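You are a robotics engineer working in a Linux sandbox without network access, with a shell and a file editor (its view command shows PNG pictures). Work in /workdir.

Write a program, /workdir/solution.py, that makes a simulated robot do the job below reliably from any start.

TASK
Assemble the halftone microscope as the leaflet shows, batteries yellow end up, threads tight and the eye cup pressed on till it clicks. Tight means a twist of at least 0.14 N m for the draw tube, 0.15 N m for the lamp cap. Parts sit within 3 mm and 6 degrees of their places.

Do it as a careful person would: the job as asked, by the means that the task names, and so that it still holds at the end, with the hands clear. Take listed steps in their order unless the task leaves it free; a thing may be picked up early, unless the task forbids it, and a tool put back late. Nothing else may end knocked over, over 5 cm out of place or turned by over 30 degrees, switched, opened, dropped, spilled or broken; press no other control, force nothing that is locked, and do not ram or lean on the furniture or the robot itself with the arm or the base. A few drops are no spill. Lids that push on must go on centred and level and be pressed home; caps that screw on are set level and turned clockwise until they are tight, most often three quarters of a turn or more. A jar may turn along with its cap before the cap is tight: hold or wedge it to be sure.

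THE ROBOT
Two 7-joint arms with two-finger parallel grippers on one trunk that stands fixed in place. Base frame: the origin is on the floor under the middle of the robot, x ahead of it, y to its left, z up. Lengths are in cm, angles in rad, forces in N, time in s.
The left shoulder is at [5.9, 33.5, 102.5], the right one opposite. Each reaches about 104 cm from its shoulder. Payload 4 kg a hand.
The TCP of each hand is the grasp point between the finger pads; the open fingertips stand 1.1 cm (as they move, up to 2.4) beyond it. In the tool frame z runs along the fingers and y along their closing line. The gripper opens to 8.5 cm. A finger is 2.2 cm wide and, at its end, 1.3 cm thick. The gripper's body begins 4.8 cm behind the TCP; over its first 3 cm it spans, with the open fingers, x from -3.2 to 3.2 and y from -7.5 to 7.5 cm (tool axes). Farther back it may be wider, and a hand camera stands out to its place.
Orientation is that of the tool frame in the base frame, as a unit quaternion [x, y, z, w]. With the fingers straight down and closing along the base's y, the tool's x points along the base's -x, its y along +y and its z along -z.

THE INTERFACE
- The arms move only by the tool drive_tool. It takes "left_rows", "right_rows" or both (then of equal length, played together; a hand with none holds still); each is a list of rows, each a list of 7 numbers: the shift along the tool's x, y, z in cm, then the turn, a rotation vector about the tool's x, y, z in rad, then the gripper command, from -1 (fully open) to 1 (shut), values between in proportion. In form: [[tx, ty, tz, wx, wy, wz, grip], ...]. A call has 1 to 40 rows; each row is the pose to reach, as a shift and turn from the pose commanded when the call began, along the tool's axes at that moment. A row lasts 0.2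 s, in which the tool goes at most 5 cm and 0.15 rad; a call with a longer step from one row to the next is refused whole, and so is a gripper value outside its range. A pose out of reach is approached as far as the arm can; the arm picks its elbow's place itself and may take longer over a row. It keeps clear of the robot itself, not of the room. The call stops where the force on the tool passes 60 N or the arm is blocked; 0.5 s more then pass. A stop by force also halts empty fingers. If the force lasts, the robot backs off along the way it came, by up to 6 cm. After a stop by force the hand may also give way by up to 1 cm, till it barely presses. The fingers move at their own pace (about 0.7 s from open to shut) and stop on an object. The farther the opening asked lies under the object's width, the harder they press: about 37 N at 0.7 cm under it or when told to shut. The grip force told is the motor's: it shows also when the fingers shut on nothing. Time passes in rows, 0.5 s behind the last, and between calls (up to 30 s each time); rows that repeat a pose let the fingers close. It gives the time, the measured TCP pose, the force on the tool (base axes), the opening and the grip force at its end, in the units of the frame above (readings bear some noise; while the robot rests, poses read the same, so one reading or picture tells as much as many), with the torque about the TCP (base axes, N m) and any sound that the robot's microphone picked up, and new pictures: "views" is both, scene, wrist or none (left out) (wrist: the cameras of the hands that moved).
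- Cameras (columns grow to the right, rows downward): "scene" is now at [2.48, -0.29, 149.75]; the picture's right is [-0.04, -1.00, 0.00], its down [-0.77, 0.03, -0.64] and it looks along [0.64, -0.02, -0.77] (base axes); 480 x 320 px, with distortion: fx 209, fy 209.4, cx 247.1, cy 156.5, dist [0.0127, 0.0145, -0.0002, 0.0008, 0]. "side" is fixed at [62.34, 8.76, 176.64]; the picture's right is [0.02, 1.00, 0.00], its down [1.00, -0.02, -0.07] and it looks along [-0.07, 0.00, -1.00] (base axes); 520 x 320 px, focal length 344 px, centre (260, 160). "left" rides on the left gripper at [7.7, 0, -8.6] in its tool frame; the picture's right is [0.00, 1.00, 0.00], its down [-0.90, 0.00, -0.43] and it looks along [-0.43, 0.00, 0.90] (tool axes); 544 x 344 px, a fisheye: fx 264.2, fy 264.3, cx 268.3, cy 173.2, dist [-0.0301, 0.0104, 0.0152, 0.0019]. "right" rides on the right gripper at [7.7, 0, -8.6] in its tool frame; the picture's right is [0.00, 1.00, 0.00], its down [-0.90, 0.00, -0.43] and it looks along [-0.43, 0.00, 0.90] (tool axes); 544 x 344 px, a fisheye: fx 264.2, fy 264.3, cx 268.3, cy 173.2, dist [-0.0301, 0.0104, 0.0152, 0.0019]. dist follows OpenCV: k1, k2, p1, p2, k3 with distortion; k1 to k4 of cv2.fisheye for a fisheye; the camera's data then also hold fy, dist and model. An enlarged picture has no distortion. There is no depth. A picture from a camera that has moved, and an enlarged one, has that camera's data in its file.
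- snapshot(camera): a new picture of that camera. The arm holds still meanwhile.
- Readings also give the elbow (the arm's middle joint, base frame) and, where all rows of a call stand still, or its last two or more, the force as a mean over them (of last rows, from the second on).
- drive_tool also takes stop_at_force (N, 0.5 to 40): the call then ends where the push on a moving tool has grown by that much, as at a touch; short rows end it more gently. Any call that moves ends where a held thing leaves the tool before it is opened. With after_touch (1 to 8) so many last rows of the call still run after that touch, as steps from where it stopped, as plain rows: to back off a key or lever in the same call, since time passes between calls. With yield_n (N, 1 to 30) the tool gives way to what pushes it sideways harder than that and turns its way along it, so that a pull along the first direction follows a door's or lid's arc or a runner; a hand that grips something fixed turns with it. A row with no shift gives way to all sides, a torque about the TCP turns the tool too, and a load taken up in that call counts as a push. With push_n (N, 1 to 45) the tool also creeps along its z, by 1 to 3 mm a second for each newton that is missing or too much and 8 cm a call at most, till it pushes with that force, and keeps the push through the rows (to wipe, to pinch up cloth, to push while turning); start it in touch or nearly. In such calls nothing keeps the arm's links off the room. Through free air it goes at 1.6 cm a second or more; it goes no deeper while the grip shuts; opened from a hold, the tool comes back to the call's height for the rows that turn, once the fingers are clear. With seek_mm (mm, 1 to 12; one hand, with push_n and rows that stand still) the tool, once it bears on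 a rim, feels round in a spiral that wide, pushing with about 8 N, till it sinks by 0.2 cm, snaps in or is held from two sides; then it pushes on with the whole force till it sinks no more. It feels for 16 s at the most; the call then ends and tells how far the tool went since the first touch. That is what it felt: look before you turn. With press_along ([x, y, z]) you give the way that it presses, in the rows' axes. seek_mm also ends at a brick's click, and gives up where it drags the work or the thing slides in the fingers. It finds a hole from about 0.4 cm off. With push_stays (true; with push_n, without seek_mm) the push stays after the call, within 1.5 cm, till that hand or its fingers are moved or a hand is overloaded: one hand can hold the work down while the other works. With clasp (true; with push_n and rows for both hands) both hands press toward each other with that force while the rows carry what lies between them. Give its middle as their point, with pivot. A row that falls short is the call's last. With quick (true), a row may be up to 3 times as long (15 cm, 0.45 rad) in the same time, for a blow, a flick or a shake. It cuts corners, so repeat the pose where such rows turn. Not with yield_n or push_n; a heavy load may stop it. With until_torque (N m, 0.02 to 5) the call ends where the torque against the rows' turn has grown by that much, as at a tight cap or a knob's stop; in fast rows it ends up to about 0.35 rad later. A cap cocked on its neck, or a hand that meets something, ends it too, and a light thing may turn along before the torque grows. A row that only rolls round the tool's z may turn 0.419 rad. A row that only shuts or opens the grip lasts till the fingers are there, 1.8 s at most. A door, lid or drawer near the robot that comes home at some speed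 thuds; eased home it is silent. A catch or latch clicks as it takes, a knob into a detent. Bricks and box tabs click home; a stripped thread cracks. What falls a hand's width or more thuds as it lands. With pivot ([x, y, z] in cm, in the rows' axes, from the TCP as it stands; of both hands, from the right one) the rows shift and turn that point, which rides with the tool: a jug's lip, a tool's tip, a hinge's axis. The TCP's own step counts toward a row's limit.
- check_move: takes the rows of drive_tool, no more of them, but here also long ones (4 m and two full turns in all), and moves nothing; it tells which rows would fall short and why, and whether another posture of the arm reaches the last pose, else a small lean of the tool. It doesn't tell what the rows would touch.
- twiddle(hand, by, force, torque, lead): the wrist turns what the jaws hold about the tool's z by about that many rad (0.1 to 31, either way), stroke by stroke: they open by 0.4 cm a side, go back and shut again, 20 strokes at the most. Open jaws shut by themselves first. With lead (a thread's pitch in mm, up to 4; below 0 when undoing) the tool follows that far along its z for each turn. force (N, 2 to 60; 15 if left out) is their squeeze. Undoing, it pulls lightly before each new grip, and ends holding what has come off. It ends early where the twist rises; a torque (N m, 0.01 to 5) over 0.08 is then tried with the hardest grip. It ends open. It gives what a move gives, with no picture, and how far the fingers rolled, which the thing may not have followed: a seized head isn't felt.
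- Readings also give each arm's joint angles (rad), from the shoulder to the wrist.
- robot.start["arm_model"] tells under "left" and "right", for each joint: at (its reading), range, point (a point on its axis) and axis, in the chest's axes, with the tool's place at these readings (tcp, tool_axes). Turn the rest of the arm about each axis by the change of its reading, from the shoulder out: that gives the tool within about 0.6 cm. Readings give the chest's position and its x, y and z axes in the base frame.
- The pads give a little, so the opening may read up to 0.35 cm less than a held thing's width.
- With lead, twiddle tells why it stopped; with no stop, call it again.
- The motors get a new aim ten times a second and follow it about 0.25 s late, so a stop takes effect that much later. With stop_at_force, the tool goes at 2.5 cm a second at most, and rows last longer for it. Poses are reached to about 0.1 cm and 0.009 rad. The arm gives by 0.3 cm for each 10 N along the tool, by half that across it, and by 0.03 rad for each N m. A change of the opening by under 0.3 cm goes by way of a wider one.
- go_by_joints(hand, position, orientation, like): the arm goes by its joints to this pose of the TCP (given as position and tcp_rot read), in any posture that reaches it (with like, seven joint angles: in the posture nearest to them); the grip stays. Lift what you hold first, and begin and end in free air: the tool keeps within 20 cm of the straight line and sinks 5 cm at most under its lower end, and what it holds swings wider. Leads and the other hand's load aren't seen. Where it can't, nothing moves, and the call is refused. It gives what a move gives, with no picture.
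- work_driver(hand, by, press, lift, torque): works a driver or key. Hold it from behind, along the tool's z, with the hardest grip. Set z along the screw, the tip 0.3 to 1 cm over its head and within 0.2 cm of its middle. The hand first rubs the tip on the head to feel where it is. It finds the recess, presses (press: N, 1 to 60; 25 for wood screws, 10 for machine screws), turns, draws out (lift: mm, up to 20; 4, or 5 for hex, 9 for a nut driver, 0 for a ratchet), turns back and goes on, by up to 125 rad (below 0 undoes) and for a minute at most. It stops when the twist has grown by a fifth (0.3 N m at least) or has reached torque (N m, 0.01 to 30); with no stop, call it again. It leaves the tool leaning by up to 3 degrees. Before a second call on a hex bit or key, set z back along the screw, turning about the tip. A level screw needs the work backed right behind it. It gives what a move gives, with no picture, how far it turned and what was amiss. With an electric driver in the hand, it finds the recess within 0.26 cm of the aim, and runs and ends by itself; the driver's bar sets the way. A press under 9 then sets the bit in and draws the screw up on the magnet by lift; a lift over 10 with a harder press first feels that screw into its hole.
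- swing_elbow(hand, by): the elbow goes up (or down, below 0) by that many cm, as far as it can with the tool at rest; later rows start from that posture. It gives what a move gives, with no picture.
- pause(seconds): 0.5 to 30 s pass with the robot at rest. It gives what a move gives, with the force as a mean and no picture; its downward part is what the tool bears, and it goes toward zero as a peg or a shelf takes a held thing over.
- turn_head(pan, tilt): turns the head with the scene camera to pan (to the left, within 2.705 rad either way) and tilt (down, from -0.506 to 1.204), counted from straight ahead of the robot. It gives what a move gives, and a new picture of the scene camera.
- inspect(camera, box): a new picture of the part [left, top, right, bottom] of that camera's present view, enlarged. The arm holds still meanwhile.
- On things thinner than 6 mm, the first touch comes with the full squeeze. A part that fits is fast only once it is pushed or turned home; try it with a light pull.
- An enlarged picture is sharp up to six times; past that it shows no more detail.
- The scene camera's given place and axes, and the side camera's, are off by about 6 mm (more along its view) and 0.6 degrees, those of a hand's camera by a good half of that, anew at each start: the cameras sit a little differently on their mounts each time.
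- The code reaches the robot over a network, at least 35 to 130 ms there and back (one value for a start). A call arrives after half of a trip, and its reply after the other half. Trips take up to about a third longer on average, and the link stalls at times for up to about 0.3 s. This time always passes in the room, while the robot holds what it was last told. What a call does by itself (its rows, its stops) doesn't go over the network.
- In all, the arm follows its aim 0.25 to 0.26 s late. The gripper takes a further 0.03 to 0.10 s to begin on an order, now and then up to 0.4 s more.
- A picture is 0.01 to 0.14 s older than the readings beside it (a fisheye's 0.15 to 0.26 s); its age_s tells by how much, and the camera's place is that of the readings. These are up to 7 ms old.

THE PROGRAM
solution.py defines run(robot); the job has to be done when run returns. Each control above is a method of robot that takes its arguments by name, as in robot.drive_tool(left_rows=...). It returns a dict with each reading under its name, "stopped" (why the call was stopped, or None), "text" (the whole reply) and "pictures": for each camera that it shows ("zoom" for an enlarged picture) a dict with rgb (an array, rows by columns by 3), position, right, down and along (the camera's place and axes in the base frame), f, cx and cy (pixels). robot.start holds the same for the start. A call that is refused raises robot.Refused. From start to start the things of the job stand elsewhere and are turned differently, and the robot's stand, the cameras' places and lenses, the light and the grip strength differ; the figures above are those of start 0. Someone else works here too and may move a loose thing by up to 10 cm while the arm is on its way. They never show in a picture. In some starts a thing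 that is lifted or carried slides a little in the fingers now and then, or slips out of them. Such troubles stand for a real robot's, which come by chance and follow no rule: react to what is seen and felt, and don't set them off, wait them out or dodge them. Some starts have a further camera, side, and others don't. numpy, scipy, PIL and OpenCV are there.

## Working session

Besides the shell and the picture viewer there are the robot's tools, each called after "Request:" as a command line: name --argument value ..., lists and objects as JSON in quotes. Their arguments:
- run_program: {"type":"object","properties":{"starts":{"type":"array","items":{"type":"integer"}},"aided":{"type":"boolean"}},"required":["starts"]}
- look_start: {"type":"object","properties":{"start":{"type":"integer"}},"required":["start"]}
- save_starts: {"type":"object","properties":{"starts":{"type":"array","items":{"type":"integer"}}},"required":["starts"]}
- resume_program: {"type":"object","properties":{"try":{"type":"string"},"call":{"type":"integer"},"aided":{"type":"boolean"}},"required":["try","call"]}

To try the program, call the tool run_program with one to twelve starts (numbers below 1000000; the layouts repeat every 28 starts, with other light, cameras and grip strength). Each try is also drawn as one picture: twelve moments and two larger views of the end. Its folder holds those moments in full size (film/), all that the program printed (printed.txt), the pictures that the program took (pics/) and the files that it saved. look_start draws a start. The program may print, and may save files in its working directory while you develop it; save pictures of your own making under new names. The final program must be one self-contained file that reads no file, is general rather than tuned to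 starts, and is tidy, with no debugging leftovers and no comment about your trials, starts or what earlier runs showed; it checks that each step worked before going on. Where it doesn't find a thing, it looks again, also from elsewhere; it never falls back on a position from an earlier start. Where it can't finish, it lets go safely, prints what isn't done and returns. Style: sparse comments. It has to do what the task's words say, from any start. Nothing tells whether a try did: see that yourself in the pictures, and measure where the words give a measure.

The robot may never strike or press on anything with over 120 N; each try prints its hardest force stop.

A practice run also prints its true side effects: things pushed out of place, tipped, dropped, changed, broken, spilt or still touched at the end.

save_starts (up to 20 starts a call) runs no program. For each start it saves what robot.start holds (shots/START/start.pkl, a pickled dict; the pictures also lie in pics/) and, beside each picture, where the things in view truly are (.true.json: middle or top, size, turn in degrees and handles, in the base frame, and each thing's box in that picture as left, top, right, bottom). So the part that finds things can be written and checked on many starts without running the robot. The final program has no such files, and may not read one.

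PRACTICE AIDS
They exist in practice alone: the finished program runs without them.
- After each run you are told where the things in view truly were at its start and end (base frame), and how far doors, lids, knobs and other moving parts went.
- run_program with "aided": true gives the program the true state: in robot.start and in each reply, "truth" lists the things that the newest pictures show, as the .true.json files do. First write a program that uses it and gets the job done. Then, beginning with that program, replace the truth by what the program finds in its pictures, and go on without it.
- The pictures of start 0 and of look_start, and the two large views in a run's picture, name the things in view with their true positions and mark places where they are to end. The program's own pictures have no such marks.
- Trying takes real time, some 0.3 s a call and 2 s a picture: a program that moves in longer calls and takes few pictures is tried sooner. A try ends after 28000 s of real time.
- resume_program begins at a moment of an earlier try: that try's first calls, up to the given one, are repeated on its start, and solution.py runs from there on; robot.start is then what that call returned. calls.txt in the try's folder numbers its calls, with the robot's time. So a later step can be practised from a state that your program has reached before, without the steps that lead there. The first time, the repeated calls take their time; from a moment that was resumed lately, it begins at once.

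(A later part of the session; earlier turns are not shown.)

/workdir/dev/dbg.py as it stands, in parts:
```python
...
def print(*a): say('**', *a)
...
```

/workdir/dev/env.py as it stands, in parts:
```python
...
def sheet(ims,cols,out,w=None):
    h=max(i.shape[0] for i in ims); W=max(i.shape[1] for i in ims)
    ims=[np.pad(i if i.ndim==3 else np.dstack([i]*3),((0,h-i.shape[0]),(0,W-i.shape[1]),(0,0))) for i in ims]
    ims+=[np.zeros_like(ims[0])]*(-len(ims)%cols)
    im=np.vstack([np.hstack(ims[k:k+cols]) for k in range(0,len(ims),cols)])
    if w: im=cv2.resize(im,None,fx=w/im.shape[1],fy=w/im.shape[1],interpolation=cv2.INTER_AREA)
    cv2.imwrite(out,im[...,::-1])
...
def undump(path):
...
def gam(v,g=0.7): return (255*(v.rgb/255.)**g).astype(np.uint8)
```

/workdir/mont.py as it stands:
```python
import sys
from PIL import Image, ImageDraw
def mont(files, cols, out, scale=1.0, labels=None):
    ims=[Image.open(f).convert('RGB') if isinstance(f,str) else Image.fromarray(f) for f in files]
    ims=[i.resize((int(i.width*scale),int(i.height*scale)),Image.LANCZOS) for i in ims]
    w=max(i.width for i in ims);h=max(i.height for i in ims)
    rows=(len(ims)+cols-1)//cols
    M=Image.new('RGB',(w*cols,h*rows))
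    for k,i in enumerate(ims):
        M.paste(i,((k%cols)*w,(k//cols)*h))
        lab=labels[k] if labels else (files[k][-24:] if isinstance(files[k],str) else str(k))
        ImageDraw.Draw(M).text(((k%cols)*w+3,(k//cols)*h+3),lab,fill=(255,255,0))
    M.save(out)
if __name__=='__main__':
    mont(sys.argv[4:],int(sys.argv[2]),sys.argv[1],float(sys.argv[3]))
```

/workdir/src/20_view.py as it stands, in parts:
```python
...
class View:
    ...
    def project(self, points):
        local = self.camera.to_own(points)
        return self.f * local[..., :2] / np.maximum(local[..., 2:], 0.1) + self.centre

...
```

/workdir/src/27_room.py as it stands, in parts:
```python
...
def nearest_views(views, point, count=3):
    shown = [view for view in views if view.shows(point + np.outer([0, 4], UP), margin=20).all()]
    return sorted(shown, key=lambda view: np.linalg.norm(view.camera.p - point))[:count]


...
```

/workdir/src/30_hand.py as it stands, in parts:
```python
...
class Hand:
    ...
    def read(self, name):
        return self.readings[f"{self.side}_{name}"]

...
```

Request:
run_program --starts '[7,12,10,3,5,8,9]' --aided true

```text
start 7: the program ran to its end; ended at 2085 s after 1006 calls; force stops 0; side effects: none; picture: runs/027_start7/film.png
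truly, at the start (base frame, cm): microscope stand middle [64.8, -13.1, 79.8], turned 69.0 degrees; objective lens middle [69.3, 36.1, 74.7], turned 41.0 degrees; spacer ring middle [74.5, 0.3, 74.7], turned -67.0 degrees; scale ring middle [55.3, 31.3, 74.7], turned 103.0 degrees; eyepiece middle [55.7, 14.0, 76.9], turned 45.0 degrees; lamp battery middle [51.4, -0.9, 77.4], turned 166.0 degrees; lamp battery middle [51.7, 19.7, 77.4], turned -107.0 degrees; draw tube middle [74.9, 25.9, 76.4], turned -56.0 degrees; eye cup middle [69.1, 18.1, 75.5], turned 116.0 degrees; lamp cap middle [48.4, -15.8, 75.0], turned -141.0 degrees; microscope parts board middle [57.2, 13.2, 75.5], turned -87.0 degrees
truly, at the end (base frame, cm): microscope stand middle [64.8, -13.0, 79.8], turned 69.0 degrees; objective lens middle [63.8, -15.6, 78.3], turned -44.0 degrees; spacer ring middle [63.8, -15.7, 79.7], turned -89.0 degrees; scale ring middle [63.8, -15.7, 81.1], turned -22.0 degrees; eyepiece middle [63.9, -15.6, 85.6], turned 20.0 degrees; lamp battery middle [66.4, -9.1, 78.3], turned 125.0 degrees; lamp battery middle [66.4, -9.1, 83.3], turned -138.0 degrees; draw tube middle [63.8, -15.6, 83.2], turned -94.0 degrees; eye cup middle [63.9, -15.6, 87.9], turned -71.0 degrees; lamp cap middle [66.4, -9.1, 85.8], turned -56.0 degrees
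truly, parts that move: plate cleaner flip lid turns from 0 (shut) to 140 (open) degrees: 125 at the start, 125 to 125 on the way, 125 at the end
 205 ** objective lens: the fingers missed the objective lens
 215 identify [69.34 36.09 74.69] 0.01 True
 215 ** objective lens: the objective lens is not where it was
 336   seat objective lens False 0.21 None None home err [-15.3  -51.84   3.59] tilt 0/0
 463 ## inject ('early', 0, 0.6) objective lens
 475   seat objective lens False 0.67 [0.02 0.   3.58] tilt 0.86 home err [ 0.02 -0.05 -3.61] tilt 49/0
 549   seat objective lens False 0.21 None None home err [ 4.5  11.25  3.59] tilt 0/0
 964 ## inject ('drop', 3, 0.4, 0.6) draw tube
 970 ** draw tube: injected drop
1101   found draw tube [58.72 -6.08 76.04] [ 0.06 -1.   -0.  ] err [ 0.02  0.02 -0.06] tilt 90/90
1188   found draw tube [54.12 -9.21 76.06] [-0.94 -0.33 -0.  ] err [ 0.02 -0.01 -0.04] tilt 90/90
1624 ## inject ('aim', 5, 0.3, 0.0) eye cup
2085 end: loose 0, grip 30.5, 1 1 1 0.41 1 1 1 1 0.28, real 2870 s cpu 696 mem 320

start 12: the program ran to its end; ended at 1819 s after 918 calls; force stops 0; side effects: none; picture: runs/027_start12/film.png
truly, at the start (base frame, cm): microscope stand middle [60.8, -36.9, 79.8], turned -9.0 degrees; objective lens middle [57.0, 13.7, 75.6], turned -24.0 degrees; spacer ring middle [53.8, 20.9, 74.7], turned 121.0 degrees; scale ring middle [61.1, -10.9, 75.6], turned -23.0 degrees; eyepiece middle [75.9, 5.8, 76.0], turned -180.0 degrees; lamp battery middle [61.2, -15.9, 76.5], turned 89.0 degrees; lamp battery middle [63.6, 18.2, 77.4], turned 118.0 degrees; draw tube middle [78.9, 18.4, 76.4], turned 20.0 degrees; eye cup middle [62.7, -26.5, 75.0], turned -115.0 degrees; lamp cap middle [70.7, -27.1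, 75.0], turned -95.0 degrees; microscope parts board middle [63.7, 3.6, 75.5], turned -89.0 degrees
truly, at the end (base frame, cm): microscope stand middle [60.9, -36.9, 79.8], turned -10.0 degrees; objective lens middle [58.1, -36.4, 78.3], turned -70.0 degrees; spacer ring middle [58.1, -36.4, 79.7], turned 25.0 degrees; scale ring middle [58.1, -36.4, 81.1], turned -18.0 degrees; eyepiece middle [58.1, -36.4, 85.6], turned 143.0 degrees; lamp battery middle [65.1, -37.5, 83.3], turned 140.0 degrees; lamp battery middle [65.0, -37.6, 78.3], turned 74.0 degrees; draw tube middle [58.1, -36.4, 83.2], turned 144.0 degrees; eye cup middle [58.1, -36.4, 87.9], turned -35.0 degrees; lamp cap middle [65.0, -37.6, 85.8], turned 28.0 degrees
 798 ** eyepiece: the right hand was stopped: stopped in row 9 (right hand): the held thing left the tool; the commanded pose is now the measured one
1019 ## inject ('drop', 5, 0.9, 0.4) eye cup
1026 ** eye cup: injected drop
1351   found second battery [ 58.48 -16.25  74.74] [-0.83  0.55 -0.  ] err [-0.02 -0.05  0.04] tilt 90/90
1401   hold second battery [0.01 0.   0.02] tip 0.00 met 0.44 err [-0.02  0.04 -0.02] tilt 1/0
1533 ## inject ('early', 8, 0.3) lamp cap
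1545   seat lamp cap False 0.62 [-0.01 -0.    0.47] tilt 0.01 home err [ 0.07 -0.07 -0.47] tilt 0/0
1707 ## inject ('cocked', 8) lamp cap
1819 end: loose 0, grip 32.7, 1 1 1 0.32 1 1 1 1 0.26 0.27, real 2466 s cpu 556 mem 324

start 10: the program ran to its end; ended at 927 s after 498 calls; force stops 0; side effects: none; picture: runs/027_start10/film.png
truly, at the start (base frame, cm): microscope stand middle [68.5, -21.6, 79.8], turned 58.0 degrees; objective lens middle [65.7, -7.8, 74.7], turned -56.0 degrees; spacer ring middle [53.6, -8.2, 74.7], turned 63.0 degrees; scale ring middle [57.4, 5.1, 75.6], turned 21.0 degrees; eyepiece middle [72.3, 15.8, 76.0], turned -45.0 degrees; lamp battery middle [55.0, -13.8, 76.5], turned 135.0 degrees; lamp battery middle [77.3, -5.4, 76.5], turned 40.0 degrees; draw tube middle [80.0, 1.2, 76.4], turned -139.0 degrees; eye cup middle [70.0, 28.4, 75.5], turned -173.0 degrees; lamp cap middle [56.3, -0.7, 75.9], turned -166.0 degrees; microscope parts board middle [60.4, 12.5, 75.5], turned -87.0 degrees
truly, at the end (base frame, cm): microscope stand middle [68.5, -21.6, 79.8], turned 58.0 degrees; objective lens middle [67.1, -24.0, 78.3], turned -114.0 degrees; spacer ring middle [67.0, -24.0, 81.9], turned 18.0 degrees; scale ring middle [57.4, 5.1, 75.6], turned 21.0 degrees; eyepiece middle [72.3, 15.8, 76.0], turned -45.0 degrees; lamp battery middle [55.0, -13.8, 76.5], turned 135.0 degrees; lamp battery middle [77.3, -5.4, 76.5], turned 40.0 degrees; draw tube middle [80.0, 1.2, 76.4], turned -139.0 degrees; eye cup middle [70.0, 28.4, 75.5], turned -173.0 degrees; lamp cap middle [56.3, -0.7, 75.9], turned -166.0 degrees
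truly, parts that move: plate cleaner flip lid turns from 0 (shut) to 140 (open) degrees: 125 at the start, 125 to 125 on the way, 125 at the end
 217 ## inject ('drop', 1, 1.0, 0.0) spacer ring
 222 ** spacer ring: injected drop
 308 ** spacer ring: the right hand cannot get a good look
 427 ** spacer ring: the right hand cannot get a good look
 427 ** spacer ring: the right hand cannot get a good look
 546 ** spacer ring: the right hand cannot get a good look
 546 ** spacer ring: the right hand cannot get a good look
 664 ** spacer ring: the right hand cannot get a good look
 664 ** spacer ring: the right hand cannot get a good look
 778 ** spacer ring: the right hand cannot get a good look
 778 ** spacer ring: the right hand cannot get a good look
 894 ** spacer ring: the right hand cannot get a good look
 894 ** spacer ring: the right hand cannot get a good look
 894 ** Not done: spacer ring, scale ring, draw tube, eyepiece, eye cup, first battery, second battery, lamp cap
 927 end: loose 8, grip 29.6, 1, real 1855 s cpu 574 mem 342

start 3: the program ran to its end; ended at 1980 s after 1010 calls; force stops 0; side effects: none; picture: runs/027_start3/film.png
truly, at the start (base frame, cm): microscope stand middle [69.2, -24.3, 79.8], turned -81.0 degrees; objective lens middle [71.2, 12.6, 75.6], turned 69.0 degrees; spacer ring middle [68.1, -13.1, 74.7], turned 121.0 degrees; scale ring middle [58.7, -3.3, 74.7], turned 39.0 degrees; eyepiece middle [81.8, 11.8, 76.0], turned 47.0 degrees; lamp battery middle [63.8, 28.3, 77.4], turned -35.0 degrees; lamp battery middle [68.6, 24.2, 77.4], turned -179.0 degrees; draw tube middle [58.5, 33.7, 76.4], turned -19.0 degrees; eye cup middle [64.8, -2.4, 75.5], turned 166.0 degrees; lamp cap middle [71.5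, 38.6, 75.0], turned 107.0 degrees; microscope parts board middle [69.0, 14.0, 75.5], turned -90.0 degrees
truly, at the end (base frame, cm): microscope stand middle [69.3, -24.2, 79.8], turned -81.0 degrees; objective lens middle [68.8, -21.5, 78.3], turned 83.0 degrees; spacer ring middle [68.8, -21.5, 79.7], turned 143.0 degrees; scale ring middle [68.8, -21.5, 81.1], turned 127.0 degrees; eyepiece middle [68.8, -21.4, 85.6], turned 26.0 degrees; lamp battery middle [69.9, -28.4, 78.3], turned -92.0 degrees; lamp battery middle [69.9, -28.4, 83.3], turned -62.0 degrees; draw tube middle [68.8, -21.5, 83.2], turned 78.0 degrees; eye cup middle [68.8, -21.4, 87.9], turned -137.0 degrees; lamp cap middle [69.9, -28.4, 85.8], turned -52.0 degrees
 259 ## inject ('drop', 0, 1.0, 0.3) objective lens
 264 ** objective lens: injected drop
 386 identify [75.89 24.16 76.27] 0.26 True
 386 ** objective lens: the objective lens is not where it was
 507   seat objective lens False 0.58 [-0.06  0.04  3.66] tilt 0.60 home err [ 0.15 -0.09 -3.63] tilt 34/0
 594   seat objective lens False 0.21 None None home err [ 9.64 -9.28  3.57] tilt 0/0
1196 ## inject ('early', 5, 0.0) eye cup
1207   seat eye cup False 0.74 [-0.01  0.04  0.08] tilt 0.00 home err [ 0.04 -0.03 -0.13] tilt 0/0
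1332 ## inject ('drop', 6, 1.0, 0.2) first battery
1339 ** first battery: injected drop
1597   found second battery [ 76.95 -34.75  74.69] [-0.53 -0.85  0.  ] err [ 0.05  0.05 -0.01] tilt 90/90
1980 end: loose 0, grip 38.2, 1 1 1 0.38 1 1 1 1 0.28, real 2859 s cpu 720 mem 346

start 5: the program ran to its end; ended at 2019 s after 982 calls; force stops 0; side effects: ms eyepiece on the floor; picture: runs/027_start5/film.png
truly, at the start (base frame, cm): microscope stand middle [62.1, -42.2, 79.8], turned 158.0 degrees; objective lens middle [56.8, 22.6, 74.7], turned -90.0 degrees; spacer ring middle [66.4, -28.1, 74.7], turned -84.0 degrees; scale ring middle [77.0, -23.9, 74.7], turned 161.0 degrees; eyepiece middle [77.6, -3.6, 76.0], turned 60.0 degrees; lamp battery middle [53.3, 14.8, 76.5], turned -122.0 degrees; lamp battery middle [62.3, -13.6, 77.4], turned 166.0 degrees; draw tube middle [76.6, 8.7, 76.4], turned -88.0 degrees; eye cup middle [69.0, 14.8, 75.6], turned -168.0 degrees; lamp cap middle [56.3, -24.9, 75.0], turned 88.0 degrees
truly, at the end (base frame, cm): microscope stand middle [62.1, -42.2, 79.8], turned 158.0 degrees; objective lens middle [64.7, -43.2, 78.3], turned -159.0 degrees; spacer ring middle [64.7, -43.3, 79.7], turned 22.0 degrees; scale ring middle [64.7, -43.2, 81.1], turned 142.0 degrees; eyepiece middle [9.3, 36.1, 1.4], turned 64.0 degrees; lamp battery middle [53.3, 14.8, 76.5], turned -122.0 degrees; lamp battery middle [62.3, -13.6, 77.4], turned 166.0 degrees; draw tube middle [64.7, -43.2, 83.2], turned 54.0 degrees; eye cup middle [69.0, 14.8, 75.6], turned -168.0 degrees; lamp cap middle [56.3, -24.9, 75.0], turned 88.0 degrees
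truly, parts that move: plate cleaner flip lid turns from 0 (shut) to 140 (open) degrees: 125 at the start, 125 to 125 on the way, 125 at the end
acer ring
 355   seat spacer ring False 0.66 [-0.03  0.01  2.12] tilt 0.55 home err [ 0.06 -0.04 -2.1 ] tilt 31/0
 421   seat spacer ring False 0.36 None None home err [ -4.74 -11.04   5.  ] tilt 0/0
 936 ## inject ('drop', 4, 0.8, 0.5) eyepiece
 942 ** eyepiece: injected drop
1065 identify [ 67.41 -47.67  77.42] 0.28 False
1078 identify [ 62.3  -45.34  76.04] 0.26 False
1089 identify [ 60.91 -41.84  77.2 ] 0.34 False
1089 ** eyepiece: the eyepiece is not where it was
1214   seat eyepiece False 0.26 None None home err [ 55.37 -79.34  84.3 ] tilt 81/0
1236 identify [ 71.08 -44.59  76.04] 0.21 False
1245 identify [ 67.55 -47.5   77.42] 0.23 False
1258 identify [ 56.22 -24.79  76.  ] 0.55 False
1258 ** eyepiece: the right hand cannot get a good look
1271   seat eyepiece False 0.25 None None home err [ 55.36 -79.35  84.3 ] tilt 81/0
1271 ** eyepiece: the right hand cannot get a good look
1404   seat eyepiece False 0.27 None None home err [ 55.38 -79.36  84.3 ] tilt 81/0
1427 identify [ 68.35 -47.75  77.44] 0.15 False
1427 ** eyepiece: the right hand cannot get a good look
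1442   seat eyepiece False 0.26 None None home err [ 55.37 -79.35  84.3 ] tilt 81/0
1442 ** eyepiece: the right hand cannot get a good look
1578   seat eyepiece False 0.26 None None home err [ 55.37 -79.36  84.3 ] tilt 81/0
1600 identify [ 56.16 -24.98  75.8 ] 0.55 False
1612 identify [ 60.3  -41.12  76.  ] 0.32 False
1612 ** eyepiece: the right hand cannot get a good look
1627   seat eyepiece False 0.25 None None home err [ 55.36 -79.34  84.3 ] tilt 81/0
1627 ** eyepiece: the right hand cannot get a good look
1761   seat eyepiece False 0.26 None None home err [ 55.37 -79.33  84.3 ] tilt 81/0
1783 identify [ 69.71 -45.84  76.04] 0.19 False
1797 identify [ 66.75 -49.25  77.44] 0.14 False
1811 identify [ 56.63 -24.71  75.8 ] 0.53 False
1811 ** eyepiece: the right hand cannot get a good look
1824   seat eyepiece False 0.25 None None home err [ 55.35 -79.35  84.3 ] tilt 81/0
1824 ** eyepiece: the right hand cannot get a good look
1966   seat eyepiece False 0.26 None None home err [ 55.34 -79.35  84.3 ] tilt 81/0
1988 identify [ 67.36 -48.    77.44] 0.17 False
1988 ** eyepiece: the right hand cannot get a good look
2002   seat eyepiece False 0.25 None None home err [ 55.38 -79.33  84.3 ] tilt 81/0
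2002 ** eyepiece: the right hand cannot get a good look
2002 ** Not done: eyepiece, eye cup, first battery, second battery, lamp cap
2019 end: loose 5, grip 20.5, 1 1 1 0.28, real 3070 s cpu 937 mem 385

start 8: the program ran to its end; ended at 2424 s after 1129 calls; force stops 0; side effects: none; picture: runs/027_start8/film.png
truly, at the start (base frame, cm): microscope stand middle [62.2, -30.4, 79.8], turned -174.0 degrees; objective lens middle [51.8, -6.1, 75.6], turned -150.0 degrees; spacer ring middle [50.1, -26.0, 74.7], turned -77.0 degrees; scale ring middle [67.4, -12.5, 74.7], turned -51.0 degrees; eyepiece middle [59.0, -12.7, 75.4], turned -170.0 degrees; lamp battery middle [48.4, -18.0, 76.5], turned 9.0 degrees; lamp battery middle [63.3, -6.4, 77.4], turned 102.0 degrees; draw tube middle [55.3, 20.4, 77.3], turned 173.0 degrees; eye cup middle [61.3, -19.2, 75.0], turned -55.0 degrees; lamp cap middle [47.6, 18.7, 75.9], turned 155.0 degrees; microscope parts board middle [58.3, 6.5, 75.5], turned -82.0 degrees
truly, at the end (base frame, cm): microscope stand middle [62.3, -30.4, 79.8], turned -174.0 degrees; objective lens middle [65.1, -30.1, 78.3], turned -179.0 degrees; spacer ring middle [65.1, -30.1, 79.7], turned -83.0 degrees; scale ring middle [65.1, -30.1, 81.1], turned -164.0 degrees; eyepiece middle [65.1, -30.1, 85.6], turned -136.0 degrees; lamp battery middle [58.1, -30.8, 78.3], turned -8.0 degrees; lamp battery middle [52.3, -35.6, 74.7], turned 67.0 degrees; draw tube middle [65.1, -30.1, 83.2], turned -64.0 degrees; eye cup middle [65.1, -30.1, 87.9], turned -61.0 degrees; lamp cap middle [47.6, 18.7, 75.9], turned 155.0 degrees
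truly, parts that move: plate cleaner flip lid turns from 0 (shut) to 140 (open) degrees: 125 at the start, 125 to 125 on the way, 125 at the end
alse 0.62 [ 0.54 -0.02  0.6 ] tilt 0.11 home err [-0.51  0.01 -0.56] tilt 6/0
 709   seat draw tube False 0.15 None None home err [-1.31 12.02  6.84] tilt 0/0
 930 identify [ 61.13 -29.4   76.24] 0.22 False
 944 identify [47.6  18.58 75.84] 0.66 False
 958   found eyepiece [ 59.02 -12.72  75.43] [ 0.16 -0.99  0.01] err [ 0.02 -0.02  0.03] tilt 90/90
1186 ## inject ('early', 6, 0.5) first battery
1197   seat first battery False 0.37 None None home err [5.9  4.81 3.64] tilt 90/0
1219 identify [ 58.65 -30.9   88.29] 0.14 True
1276 ** second battery: the second battery is not where it was
1403   seat second battery False 0.40 [-0.18 -0.22 -0.01] tilt 0.15 home err [0.08 0.02 5.04] tilt 0/0
1403 ** second battery: no grip on the second battery is free
1552   seat second battery False 0.39 [-0.14 -0.63  0.19] tilt 0.31 home err [0.07 0.04 5.04] tilt 0/0
1552 ** second battery: no grip on the second battery is free
1592   seat second battery False 0.40 [-0.18 -0.22 -0.02] tilt 0.15 home err [0.07 0.02 5.04] tilt 0/0
1592 ** second battery: no grip on the second battery is free
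1743   seat second battery False 0.40 [-0.12 -0.64  0.19] tilt 0.32 home err [0.06 0.04 5.04] tilt 0/0
1743 ** second battery: no grip on the second battery is free
1783   seat second battery False 0.39 [0.17 1.06 3.68] tilt 2.43 home err [0.07 0.04 5.04] tilt 0/0
1824 ** second battery: the second battery has been moved
1940   seat second battery False 0.40 [-0.19 -0.22 -0.02] tilt 0.15 home err [0.09 0.01 5.04] tilt 0/0
1940 ** second battery: no grip on the second battery is free
1980   seat second battery False 0.39 [-0.2 -0.2 -0. ] tilt 0.15 home err [0.06 0.03 5.04] tilt 0/0
1980 ** second battery: no grip on the second battery is free
2130   seat second battery False 0.39 [-0.19 -0.19 -0.  ] tilt 0.14 home err [0.08 0.02 5.04] tilt 0/0
2130 ** second battery: no grip on the second battery is free
2170   seat second battery False 0.39 [0.17 1.02 3.58] tilt 2.43 home err [0.07 0.04 5.04] tilt 0/0
2211 ** second battery: the second battery has been moved
2336   seat second battery False 0.39 [-0.2 -0.2  0. ] tilt 0.15 home err [0.06 0.03 5.04] tilt 0/0
2336 ** second battery: no grip on the second battery is free
2375   seat second battery False 0.39 [0.17 1.02 3.61] tilt 2.43 home err [0.08 0.01 5.04] tilt 0/0
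2417 ** second battery: the second battery has been moved
2417 ** Not done: second battery, lamp cap
2424 end: loose 2, grip 21.7, 1 1 1 0.28 1 1 1, real 4352 s cpu 1957 mem 404

start 9: the program ran to its end; ended at 2564 s after 1254 calls; force stops 0; side effects: ms eyepiece on the floor; picture: runs/027_start9/film.png
truly, at the start (base frame, cm): microscope stand middle [64.4, -39.0, 79.8], turned 40.0 degrees; objective lens middle [78.7, 12.0, 74.7], turned 70.0 degrees; spacer ring middle [63.6, -26.5, 74.7], turned 56.0 degrees; scale ring middle [52.8, -8.8, 75.2], turned -165.0 degrees; eyepiece middle [54.8, 22.2, 76.0], turned -112.0 degrees; lamp battery middle [60.4, 9.6, 77.4], turned -175.0 degrees; lamp battery middle [73.6, -13.8, 76.5], turned -31.0 degrees; draw tube middle [56.3, -24.7, 76.4], turned 22.0 degrees; eye cup middle [56.8, 1.9, 75.9], turned 161.0 degrees; lamp cap middle [54.5, 17.2, 75.9], turned -166.0 degrees
truly, at the end (base frame, cm): microscope stand middle [64.4, -39.0, 79.8], turned 40.0 degrees; objective lens middle [62.3, -40.9, 78.3], turned -2.0 degrees; spacer ring middle [62.3, -40.9, 79.7], turned 0.0 degrees; scale ring middle [62.2, -40.9, 81.1], turned 93.0 degrees; eyepiece middle [-39.9, -142.9, 1.5], turned -130.0 degrees; lamp battery middle [60.4, 9.6, 77.4], turned -175.0 degrees; lamp battery middle [73.6, -13.8, 76.5], turned -31.0 degrees; draw tube middle [62.3, -40.9, 83.2], turned -175.0 degrees; eye cup middle [56.8, 1.9, 75.9], turned 161.0 degrees; lamp cap middle [54.5, 17.2, 75.9], turned -166.0 degrees
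truly, parts that move: plate cleaner flip lid turns from 0 (shut) to 140 (open) degrees: 125 at the start, 125 to 125 on the way, 125 at the end
fy [ 67.5  -41.1   76.83] 0.38 False
 819 identify [55.13 22.45 76.63] 0.60 False
 819 ** draw tube: the draw tube is not where it was
 952   seat draw tube False 0.62 [-0.06  0.08  0.48] tilt 0.01 home err [ 0.   -0.12 -0.52] tilt 0/0
1240 ## inject ('early', 4, 0.3) eyepiece
1253   seat eyepiece False 0.28 None None home err [102.14 102.06  84.18] tilt 90/0
1268 identify [ 62.53 -40.92  87.7 ] 0.29 False
1268 ** eyepiece: the eyepiece is not where it was
1403   seat eyepiece False 0.30 None None home err [102.14 102.06  84.18] tilt 90/0
1403 ** eyepiece: the eyepiece is not where it was
1532   seat eyepiece False 0.28 None None home err [102.13 102.06  84.18] tilt 90/0
1547 identify [ 70.44 -40.89  77.01] 0.21 False
1564 identify [54.74 17.28 75.99] 0.62 False
1564 ** eyepiece: the right hand cannot get a good look
1583   seat eyepiece False 0.29 None None home err [102.15 102.05  84.18] tilt 90/0
1583 ** eyepiece: the right hand cannot get a good look
1722   seat eyepiece False 0.29 None None home err [102.15 102.04  84.18] tilt 90/0
1722 ** eyepiece: the eyepiece is not where it was
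1858   seat eyepiece False 0.28 None None home err [102.16 102.05  84.18] tilt 90/0
1875 identify [ 73.07 -36.32  77.41] 0.15 False
1889 identify [ 64.   -46.25  77.41] 0.21 False
1908 identify [54.74 17.36 75.99] 0.62 False
1923 identify [ 68.16 -43.34  75.42] 0.18 True
1923 ** eyepiece: the eyepiece is not where it was
2054   seat eyepiece False 0.28 None None home err [102.13 102.04  84.18] tilt 90/0
2069 identify [ 67.71 -43.09  76.01] 0.18 False
2083 identify [ 70.66 -40.09  77.39] 0.32 True
2101 identify [54.89 17.16 75.99] 0.62 False
2119 identify [ 71.19 -37.49  76.39] 0.15 True
2119 ** eyepiece: the eyepiece is not where it was
2252   seat eyepiece False 0.29 None None home err [102.14 102.05  84.18] tilt 90/0
2252 ** eyepiece: the right hand cannot get a good look
2392   seat eyepiece False 0.27 None None home err [102.15 102.06  84.18] tilt 90/0
2392 ** eyepiece: the right hand cannot get a good look
2408   seat eyepiece False 0.29 None None home err [102.14 102.06  84.18] tilt 90/0
2408 ** eyepiece: the right hand cannot get a good look
2540   seat eyepiece False 0.28 None None home err [102.12 102.05  84.18] tilt 90/0
2555 identify [ 72.04 -37.09  76.01] 0.14 False
2555 ** eyepiece: the eyepiece is not where it was
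2555 ** Not done: eyepiece, eye cup, first battery, second battery, lamp cap
2564 end: loose 5, grip 29.2, 1 1 1 0.37, real 3655 s cpu 1167 mem 414
```

```bash
cd /workdir && sed -n 1,30p runs/027_start10/log.txt | cut -c1-260; echo; grep -n "inject" runs/027_start8/log.txt; awk '$1>=1150 && $1<=1410' runs/027_start8/log.txt | cut -c1-240
```

```text
  52 map 16 stand [ 68.06 -21.69  74.  ] board [60.68 12.17 74.  ] leaflet [101.27  13.6   84.19]
  93 stand [ 68.61 -21.6   74.  ] err [ 0.11  0.   -0.  ] tilt 0/0 [0.16 0.48 0.24]
  93 parts objec(66,-8 0.67) space(54,-8 0.84) scale(57,5 0.85) draw (80,1 0.54) eyepi(73,15 0.38) eye c(70,28 0.70) first(55,-14 0.57) secon(77,-5 0.47) lamp (56,-1 0.65)
 137 objective lens at [65.75 -7.78 74.7 ] err [ 0.05  0.02 -0.  ] tilt 0/0
 150   took right slant 0.00 off [-0.08  0.    0.07] w 2.36/2.40 29.7 [0.173, 1.155, -0.611, 0.958]
 158   hold objective lens [ 0.    0.   -0.01] tip 0.00 met 0.75 err [ 0.01  0.02 -0.  ] tilt 0/0
 171    touch [-0.06 -0.02 -0.75] F [-0.9, 0.0, -0.3]
 175    pressed 1 [-0.04 -0.02 -0.76] F [-1.9, -0.2, 6.8]
 186   seat objective lens True 0.67 [ 0.05  0.02 -0.01] tilt 0.03 home err [ 0.01  0.02 -0.  ] tilt 0/0
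 203 spacer ring at [53.69 -8.17 74.7 ] err [ 0.09  0.03 -0.  ] tilt 0/0
 215   took right slant 0.00 off [ 0.01 -0.    0.06] w 2.37/2.40 29.6 [0.173, 0.932, -0.548, 1.491]
 217 ## inject ('drop', 1, 1.0, 0.0) spacer ring
 222 ** spacer ring: injected drop
 276 map 16 stand [ 68.64 -21.58  74.  ] board [60.47 12.51 74.  ] leaflet [101.23  14.12  84.19]
 308 stand [ 68.62 -21.61  74.  ] err [ 0.12 -0.01 -0.  ] tilt 0/0 [0.16 0.48 0.24]
 308 parts space(93,-8 0.38) scale(57,5 0.86) draw (80,1 0.53) eyepi(73,16 0.37) eye c(70,28 0.71) first(77,-5 0.46) secon(55,-14 0.58) lamp (56,-1 0.72)
 308 ** spacer ring: the right hand cannot get a good look
 387 map 16 stand [ 68.68 -21.58  74.  ] board [60.45 12.54 74.  ] leaflet [101.23  13.87  84.19]
 427 stand [ 68.64 -21.61  74.  ] err [ 0.14 -0.01 -0.  ] tilt 0/0 [0.16 0.48 0.24]
 427 parts space(93,-8 0.52) scale(57,5 0.82) draw (80,1 0.52) eyepi(73,15 0.36) eye c(70,28 0.68) first(55,-14 0.54) secon(77,-5 0.48) lamp (56,-1 0.72)
 427 ** spacer ring: the right hand cannot get a good look
 427 ** spacer ring: the right hand cannot get a good look
 506 map 16 stand [ 68.66 -21.59  74.  ] board [60.48 12.51 74.  ] leaflet [101.23  13.87  84.19]
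 546 stand [ 68.63 -21.61  74.  ] err [ 0.13 -0.01 -0.  ] tilt 0/0 [0.16 0.48 0.24]
 546 parts space(93,-8 0.44) scale(57,5 0.82) draw (80,1 0.52) eyepi(73,16 0.34) eye c(70,28 0.66) first(55,-14 0.54) secon(77,-5 0.48) lamp (56,-1 0.78)
 546 ** spacer ring: the right hand cannot get a good look
 546 ** spacer ring: the right hand cannot get a good look
 627 map 16 stand [ 68.66 -21.59  74.  ] board [60.48 12.5  74.  ] leaflet [101.23  14.37  84.19]
 664 stand [ 68.63 -21.63  74.  ] err [ 0.13 -0.03 -0.  ] tilt 0/0 [0.16 0.48 0.24]
 664 parts space(93,-8 0.52) scale(58,5 0.80) draw (80,1 0.56) eyepi(73,15 0.41) eye c(70,28 0.72) first(55,-14 0.47) secon(77,-5 0.47) lamp (56,-1 0.76)

18: 290 ## inject ('drop', 2, 0.9, 0.4) scale ring
19: 295 ** scale ring: injected drop
37: 642 ## inject ('early', 3, 0.4) draw tube
73:1186 ## inject ('early', 6, 0.5) first battery
1151 first battery at [63.41 -6.37 77.44] err [0.11 0.03 0.04] tilt 0/0
1168   took right slant 0.00 off [ 0.14 -0.   -0.01] w 1.41/1.44 21.7 [0.141, 1.124, -0.782, 1.002]
1176   hold first battery [-0.    0.    0.13] tip 0.00 met 0.77 err [ 0.13 -0.05 -0.14] tilt 0/0
1186 ## inject ('early', 6, 0.5) first battery
1189    ! right drive_tool ['heard: thud, thud'] 
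1197   seat first battery False 0.37 None None home err [5.9  4.81 3.64] tilt 90/0
1219 identify [ 58.65 -30.9   88.29] 0.14 True
1231 first battery at [ 48.44 -18.01  76.54] err [ 0.04 -0.01  0.04] tilt 0/0
1244   took right slant 0.00 off [ 0.01  0.   -0.  ] w 1.42/1.44 21.7 [-0.182, 0.845, -0.829, 1.801]
1251   hold first battery [0.   0.   1.02] tip 0.00 met 0.54 err [-0.   -0.15 -0.15] tilt 1/0
1261    touch [ 0.02 -0.12 -0.31] F [-0.2, 0.3, -0.8]
1265    pressed 1 [ 0.02 -0.14 -4.33] F [-0.7, 0.2, -0.3]
1276   seat first battery True 0.42 None None home err [0.08 0.02 0.04] tilt 0/0
1276 ** second battery: the second battery is not where it was
1339 map 16 stand [ 62.38 -30.36  74.04] board [58.31  6.62 74.04] leaflet [86.86 10.48 84.23]
1379 stand [ 62.38 -30.36  74.04] err [0.08 0.04 0.04] tilt 0/0 [ 0.17  0.21 -0.18]
1379 parts secon(53,-36 0.37) lamp (48,19 0.63)
1403   seat second battery False 0.40 [-0.18 -0.22 -0.01] tilt 0.15 home err [0.08 0.02 5.04] tilt 0/0
1403 ** second battery: no grip on the second battery is free
```

```bash
cd /workdir && awk '$1>=560 && $1<=1260' runs/027_start9/log.txt | cut -c1-240; cat dev/b1.py dev/c4.py; sed -n 1,115p dev/env.py
```

```text
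 569   took right slant 0.00 off [ 0.06 -0.    0.05] w 2.37/2.40 29.6 [0.588, 0.794, -0.206, 2.152]
 579   hold scale ring [ 0.   -0.   -0.01] tip 0.00 met 0.88 err [-0.03  0.04 -0.02] tilt 1/0
 592    touch [ 0.01  0.01 -0.74] F [0.2, 0.5, 0.5]
 596    pressed 1 [ 0.06 -0.02 -0.75] F [-2.2, -0.2, 6.0]
 609   seat scale ring True 0.68 [-0.02 -0.03 -0.02] tilt 0.00 home err [ 0.05  0.05 -0.02] tilt 0/0
 624 draw tube at [ 56.27 -24.66  76.38] err [-0.03  0.04 -0.02] tilt 0/0
 642   took right slant 0.00 off [ 0.09 -0.    0.07] w 3.07/3.04 29.5 [-0.222, 0.895, -0.668, 1.58]
 643 ## inject ('drop', 3, 1.0, 0.0) draw tube
 649 ** draw tube: injected drop
 707 map 16 stand [ 64.46 -39.07  73.98] board [63.99  4.   73.98] leaflet [98.98  7.62 84.17]
 744 stand [ 64.43 -39.08  73.98] err [ 0.03 -0.08 -0.02] tilt 0/0 [ 0.01 -0.28  0.17]
 744 parts draw (65,-45 0.43) eyepi(55,22 0.53) eye c(57,2 0.82) first(60,10 0.40) secon(74,-14 0.50) lamp (55,17 0.60)
 783 identify [ 64.51 -45.    78.03] 0.21 False
 799 identify [ 67.5  -41.1   76.83] 0.38 False
 819 identify [55.13 22.45 76.63] 0.60 False
 819 ** draw tube: the draw tube is not where it was
 874 map 16 stand [ 64.45 -39.06  73.98] board [63.98  3.99 73.98] leaflet [98.98  7.37 84.17]
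 913 stand [ 64.44 -39.07  73.98] err [ 0.04 -0.07 -0.02] tilt 0/0 [ 0.01 -0.28  0.17]
 913 parts draw (68,-41 0.26) eyepi(55,22 0.50) eye c(57,2 0.82) first(60,10 0.42) secon(73,-14 0.48) lamp (55,17 0.65)
 952   seat draw tube False 0.62 [-0.06  0.08  0.48] tilt 0.01 home err [ 0.   -0.12 -0.52] tilt 0/0
 977   took right slant 0.00 off [-0.07 -0.   -0.11] w 3.09/3.04 29.7 [-0.412, 0.85, -0.539, 1.286]
 979    touch [-0.06  0.09 -0.31] F [-0.2, -0.5, -0.1]
1112    twists 0.37 z 85.91 23 1 45
1124   seat draw tube True 0.60 [-0.02  0.04  0.05] tilt 0.01 home err [-0.04  0.03 -0.02] tilt 0/0
1141 eyepiece at [54.8  22.2  75.98] err [ 0.    0.   -0.02] tilt 0/0
1166   took left slant 0.00 off [ 0.03 -0.   -0.12] w 2.87/2.88 29.9 [0.019, 0.789, -0.309, 1.651]
1178   hold eyepiece [-0.    0.   -0.04] tip 0.00 met 0.77 err [ 0.02 -0.03  0.02] tilt 0/0
1186   landed True [59.83 -7.56 76.91] [0. 0. 1.] off [-0.16 -0.04 -0.25]
1206 eyepiece at [59.81 -7.57 76.88] err [ 0.01  0.03 -0.02] tilt 0/0
1222   took right slant 0.00 off [-0.07 -0.    0.16] w 2.82/2.88 29.2 [0.171, 0.998, -0.578, 1.23]
1231   hold eyepiece [ 0.   -0.    0.01] tip 0.00 met 0.79 err [-0.03  0.   -0.05] tilt 1/0
1240 ## inject ('early', 4, 0.3) eyepiece
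1245    ! right drive_tool ['heard: thud'] 
1253   seat eyepiece False 0.28 None None home err [102.14 102.06  84.18] tilt 90/0
exec(open('/workdir/dev/env.py').read())
class R:
    start=pickle.load(open('/workdir/shots/0/start.pkl','rb'))
import multiprocessing as mp
def room_of(path):
    E=undump(path)
    sv=[e for e in E if e['tag']=='survey'][0]
    for k,l in sv['L'].items():
        later=[e for e in E if e['tag']!='survey' and k in e['L']]
        if later: l.mount=later[-1]['L'][k].mount; l.play=0.1
    r=Room(); r.map_out(sv['views']); r.find_parts()
    seats=[e for e in E if e['tag']=='seat']
    if seats: r.stand=Pose(*seats[-1]['stand'])
    return r
def one(path):
    r=room_of(path); out=[path]
    H=[Hand(R,k,dict(R.start)) for k in ('left','right')]; b=H[1]
    for p in list(r.loose):
        if not p.pose: out.append('  %s none'%p.name); continue
        t0=time.time(); hold=make_hold(p); pick=tool_for(r,b,hold,p.pose)
        if not pick:
            try:
                h,hold,tool=plan_transfer(r,H,b,p); sp=handover_spots(r,p,p.pose.p,h,b); d=landing(r,h,hold,sp,UP)
                at=d and (d[1]*hold.pose).p
                txt='%s slant %.2f cost %.2f n %d -> %s'%(h.side,angle_between(hold.pose.axis,-UP),hold.cost,len(sp),d and (at.round(1),round(d[0],2),'giver %.0f taker %.0f inland %.0f'%(apart(at,h.shoulder),apart(at,b.shoulder),r.chart.at(r.inland,at))))
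            except Trouble as e: txt='*** '+str(e)
            out.append('  %s %s T%.0f %s %.1fs'%(p.name[:8],p.pose.p[:2].round(),np.degrees(angle_between(p.pose.axis,UP)),txt,time.time()-t0))
        r.set_done(p,True)
    return '\n'.join(out)
if __name__=='__main__':
    with mp.Pool(2) as p:
        for o in p.imap(one,sys.argv[1:]): print(o,flush=True)
exec(open('/workdir/dev/env.py').read())
import multiprocessing as mp
def one(path):
    global polish
    out=[]; _p=polish
    for e in undump(path):
        if e['tag']!='seat': continue
        for dn in (0,1):
            n=e['n']+dn
            if n>8 or n==6 and dn: continue
            if dn and not last_ok: continue
            r=Room(); r.stand=Pose(*e['stand']); r.table=r.stand.p[2]
            for q in r.parts[:n]: r.set_done(q,True)
            p=r.parts[n]; p.fast=True; S=[]
            def polish(*a,**k):
                x=_p(*a,**k); S.append(x[0]); return x
            p.pose=r.at_column(e['views'],p); polish=_p
            if not dn: last_ok=r.is_home(p) and (p.pose or n==6)
            out.append((p.name,'next' if dn else 'home' if last_ok else 'not',round(float(max(S[:-5] or [0])),2),round(float(max(S[-5:])),2)))
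    return out
with mp.Pool(2) as pool: A=sum(pool.map(one,sys.argv[1:]),[])
for k in sorted({a[:2] for a in A}): print(k,' '.join('%.2f/%.2f'%a[2:] for a in A if a[:2]==k))
import glob,pickle,sys,time
sys.path[:0]=['/workdir']
from mont import mont
for _f in sorted(glob.glob('/workdir/src/*.py')): exec(compile(open(_f).read(),_f,'exec'))
np.set_printoptions(precision=3, suppress=True, linewidth=160)
def draw(v,things,zoom=1,gamma=0.7,step=0.08,crop=None):
    im=(255*(v.rgb/255.)**gamma).astype(np.uint8)
    im=cv2.resize(im,None,fx=zoom,fy=zoom,interpolation=cv2.INTER_CUBIC)
    for sh,po in things:
        _,px,_=v.outline(sh,po)
        for u in px[v.inside(px)]:
            q=np.rint((u+0.5)*zoom-0.5).astype(int); im[q[1],q[0]]=(0,255,0) 
    if crop:
        c=np.rint(v.project(things[0][1].p)*zoom).astype(int); im=np.pad(im,((crop,crop),(crop,crop),(0,0)))
        c=np.clip(c,0,np.array(im.shape[1::-1])-2*crop); im=im[c[1]:c[1]+2*crop,c[0]:c[0]+2*crop]
    return np.ascontiguousarray(im)
def fit_outline(sets,shape,iters=5,reach=0.08):
    """sets: (view, pose); prints where each corner's circle is found"""
    for j,(r,z) in enumerate(shape.outline):
        if r==0: continue
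        x=np.array([r,z])
        for it in range(iters):
            A=[];B=[];W=[]
            for v,po in sets:
                out=heading(np.linspace(0,6.283,120,endpoint=False)); keep=shape.seen(r*out+z*UP,po.to_own(v.camera.p)); out=out[keep]
                if not len(out): continue
                P=x[0]*out+x[1]*UP; pr=lambda Q:v.project(po.to_base(Q)); px=pr(P)
                n=unit(pr(P+1e-3*np.cross(UP,out))-px)[:,::-1]*[1,-1]; sc=v.scale(po.p)
                f,c=v.nearest_edges(px,n,reach*sc*(1 if it<2 else 0.6))
                A.append(np.c_[((pr(P+1e-3*out)-px)*n).sum(1),((pr(P+1e-3*UP)-px)*n).sum(1)]*1e3/sc);B.append(f/sc);W.append(c)
            if not A: break
            A=np.concatenate(A);B=np.concatenate(B);W=np.concatenate(W); w=W/(1+(B/0.025)**2)
            x=x+np.linalg.solve(A.T@(A*w[:,None])+0.5*np.eye(2),A.T@(w*B))
        else: print('  %.3f %.3f -> %.3f %.3f  n %d met %.2f'%(r,z+shape.height/2,x[0],x[1]+shape.height/2,len(W),(W*np.exp(-(B/0.02)**2)).mean()))
import json
def loadv(path,lens):
    d=json.load(open(path.replace('.png','.json'))); d['rgb']=cv2.imread(path)[...,::-1].copy(); return View(d,lens)
def bundle(views,things,free_f=False,rounds=6):
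    """poses, mount and every corner free"""
    lens=views[0].lens; n=len(things); f0=[v.f for v in views]
    outl=[sh.outline.copy() for sh,_ in things]; sizes=[o.size for o in outl]
    x=np.r_[lens.mount.p,rotvec(lens.mount.R),0,np.concatenate([p.p for _,p in things]),np.concatenate([o.ravel() for o in outl])]; x0=x.copy()
    def un(x):
        lens.mount=Pose(x[:3],turn(x[3:6]))
        for v,f in zip(views,f0): v.f=f*(1+x[6])
        return x[7:7+3*n].reshape(n,3),[o.reshape(-1,2) for o in np.split(x[7+3*n:],np.cumsum(sizes)[:-1])]
    out0=heading(np.linspace(0,6.283,60,endpoint=False))
    for it in range(rounds):
        P,O=un(x); obs=[]
        for v in views:
            for k,(sh,_) in enumerate(things):
                J=[];U=[]
                for j,(r,z) in enumerate(sh.outline):
                    o=out0[sh.seen(r*out0+z*UP,v.camera.p-P[k])]
                    if r>0: J+=[j]*len(o); U.append(o)
                J=np.array(J);U=np.concatenate(U); X=P[k]+O[k][J,:1]*U+O[k][J,1:]*UP; px=v.project(X); sc=v.scale(P[k])
                nn=unit(v.project(X+1e-3*np.cross(UP,U))-px)[:,::-1]*[1,-1]
                f,c=v.nearest_edges(px,nn,max(2,0.05*sc)); obs.append((v,k,J,U,px+f[:,None]*nn,nn,np.sqrt(c)))
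        def res(x):
            P,O=un(x)
            return np.r_[np.concatenate([((v.project(P[k]+O[k][J,:1]*U+O[k][J,1:]*UP)-u)*nn).sum(1)*w for v,k,J,U,u,nn,w in obs]),(x-x0)[7+3*n:]/0.05,x[6]*(10 if free_f else 1e6),x[:3]/0.3]
        x=least_squares(res,x,loss='cauchy',f_scale=0.7,x_scale='jac',max_nfev=12).x; r=res(x)
    P,O=un(x); print('mount',x[:3],x[3:6]*1000,'f',x[6],'med',np.median(abs(r[r!=0]))); print(P)
    return P,O
DATA={int(p.split('start')[1].split('/')[0]):p for p in glob.glob('/workdir/runs/01[78]_start*/data.pkl')}
NAME={'lamp battery':'battery'}
def load(s):
    d=pickle.load(open(DATA[s],'rb')); lens={k:Lens() for k in ('left','right')}; V=[]
    for e in d['D']:
        v=View(e['pic'],lens[e['side']]); v.tag,v.side,v.P,v.tcp=e['tag'],e['side'],e['P'],Pose(e['p'],e['R']); V.append(v)
    for k in lens: lens[k].offset=np.mean([(v.told*CAMERA.inverse()).p-v.tcp.p for v in V if v.side==k],axis=0)
    T=[]
    for t in d['T']:
        t=dict(t); t['name']=NAME.get(t['name'],t['name']); t['centre']=np.array(t['centre'])
        if not any(u['name']==t['name'] and np.linalg.norm(u['centre']-t['centre'])<1 for u in T): T.append(t)
    return V,T,lens
def sheet(ims,cols,out,w=None):
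    h=max(i.shape[0] for i in ims); W=max(i.shape[1] for i in ims)
    ims=[np.pad(i if i.ndim==3 else np.dstack([i]*3),((0,h-i.shape[0]),(0,W-i.shape[1]),(0,0))) for i in ims]
    ims+=[np.zeros_like(ims[0])]*(-len(ims)%cols)
    im=np.vstack([np.hstack(ims[k:k+cols]) for k in range(0,len(ims),cols)])
    if w: im=cv2.resize(im,None,fx=w/im.shape[1],fy=w/im.shape[1],interpolation=cv2.INTER_AREA)
    cv2.imwrite(out,im[...,::-1])
def loadc(s):
    """calibrated views, and the things with their fitted poses"""
    V,T,L=load(s); r=pickle.load(open('/workdir/dev/fits2.pkl','rb'))[s]
    L['right'].mount=Pose(*r['mount']); L['left'].mount=Pose(*r['lmount'])
    for t in r['things']:
        t['pose']=Pose(t['p'],t['R']); t['views']=[v for v in V if v.tag.endswith(t['name']) and np.linalg.norm(v.P-t['true'])<0.5]
    return V,T,L,r

SHAPES={'objective lens':LENS,'spacer ring':SPACER,'scale ring':SCALE,'draw tube':DRAW_TUBE,'eyepiece':EYEPIECE,'eye cup':EYE_CUP,'battery':BATTERY,'lamp cap':LAMP_CAP}
def true_board(T):
    bd=[t for t in T if 'board' in t['name']][0]; return Pose(np.r_[bd['centre'][:2],74.],turn(UP*np.radians(bd['yaw']+90)))
def true_stand(T):
    st=[t for t in T if 'stand' in t['name']][0]; return Pose(np.r_[st['centre'][:2],74.],turn(UP*np.radians(st['yaw'])))
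def loadr(s):
    V,T,L=load(s); c=pickle.load(open('/workdir/dev/cal%d.pkl'%s,'rb'))
    for k,l in L.items(): l.mount=Pose(*c['L'][k][:2]); l.cloth=c['L'][k][2]
    L['right'].play=0.08; L['left'].play=0.2
    r=Room(); r.log=[]; r.stand=Pose(*c['stand']); r.board=Pose(*c['board']); r.leaflet=Pose(*c['leaflet']); r.inland=c['inland']; r.table=r.stand.p[2]
    r.chart=Chart([v for v in V if v.tag=='survey'],r.table+1.2)
    return V,T,L,r

def undump(path):
    out=[]
    for e in pickle.load(open(path,'rb')):
        L={}; vs=[]
        for d in e['views']:
            l=L.setdefault(d['side'],Lens(Pose(*d['mount']),d['offset'],d['cloth'],d['play']))
            R=d['told'][1]
            v=View(dict(rgb=cv2.imdecode(d['jpg'],1),right=R[:,0],down=R[:,1],along=R[:,2],position=d['told'][0],f=d['f'],cx=d['centre'][0]+.5,cy=d['centre'][1]+.5),l); v.side=d['side']; vs.append(v)
        e['views']=vs; e['L']=L; out.append(e)
    return out
def gam(v,g=0.7): return (255*(v.rgb/255.)**g).astype(np.uint8)
```

```bash
cd /workdir && cat > dev/f1.py <<'E'
exec(open('/workdir/dev/env.py').read())
E=undump('runs/027_start8/views.pkl')
S=[e for e in E if e['tag']=='seat' and 'battery' in e['part']]
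ims=[]
for e in S[:4]:
    for v in e['views']: ims.append(cv2.resize(gam(v),(360,360)))
    print(e['t'],e['part'],e['n'])
E=undump('runs/027_start10/views.pkl')
sv=[e for e in E if e['tag']=='survey'][1]
for v in nearest_views(sv['views'],np.array([67,-24,81.9]),2)+nearest_views(sv['views'],np.array([93,-8,75.]),2):
    p=np.array([67,-24,81.9]) if len(ims)<10 else np.array([93,-8,75.])
    c=np.rint(v.project(p)).astype(int); im=np.pad(gam(v),((90,90),(90,90),(0,0)))[c[1]:c[1]+180,c[0]:c[0]+180]
    ims.append(cv2.resize(im,(360,360)))
sheet(ims,4,'v/f1.png')
E
OMP_NUM_THREADS=1 python dev/f1.py
```

```text
1197 first battery 6
1276 first battery 6
1403 second battery 7
1552 second battery 7
```

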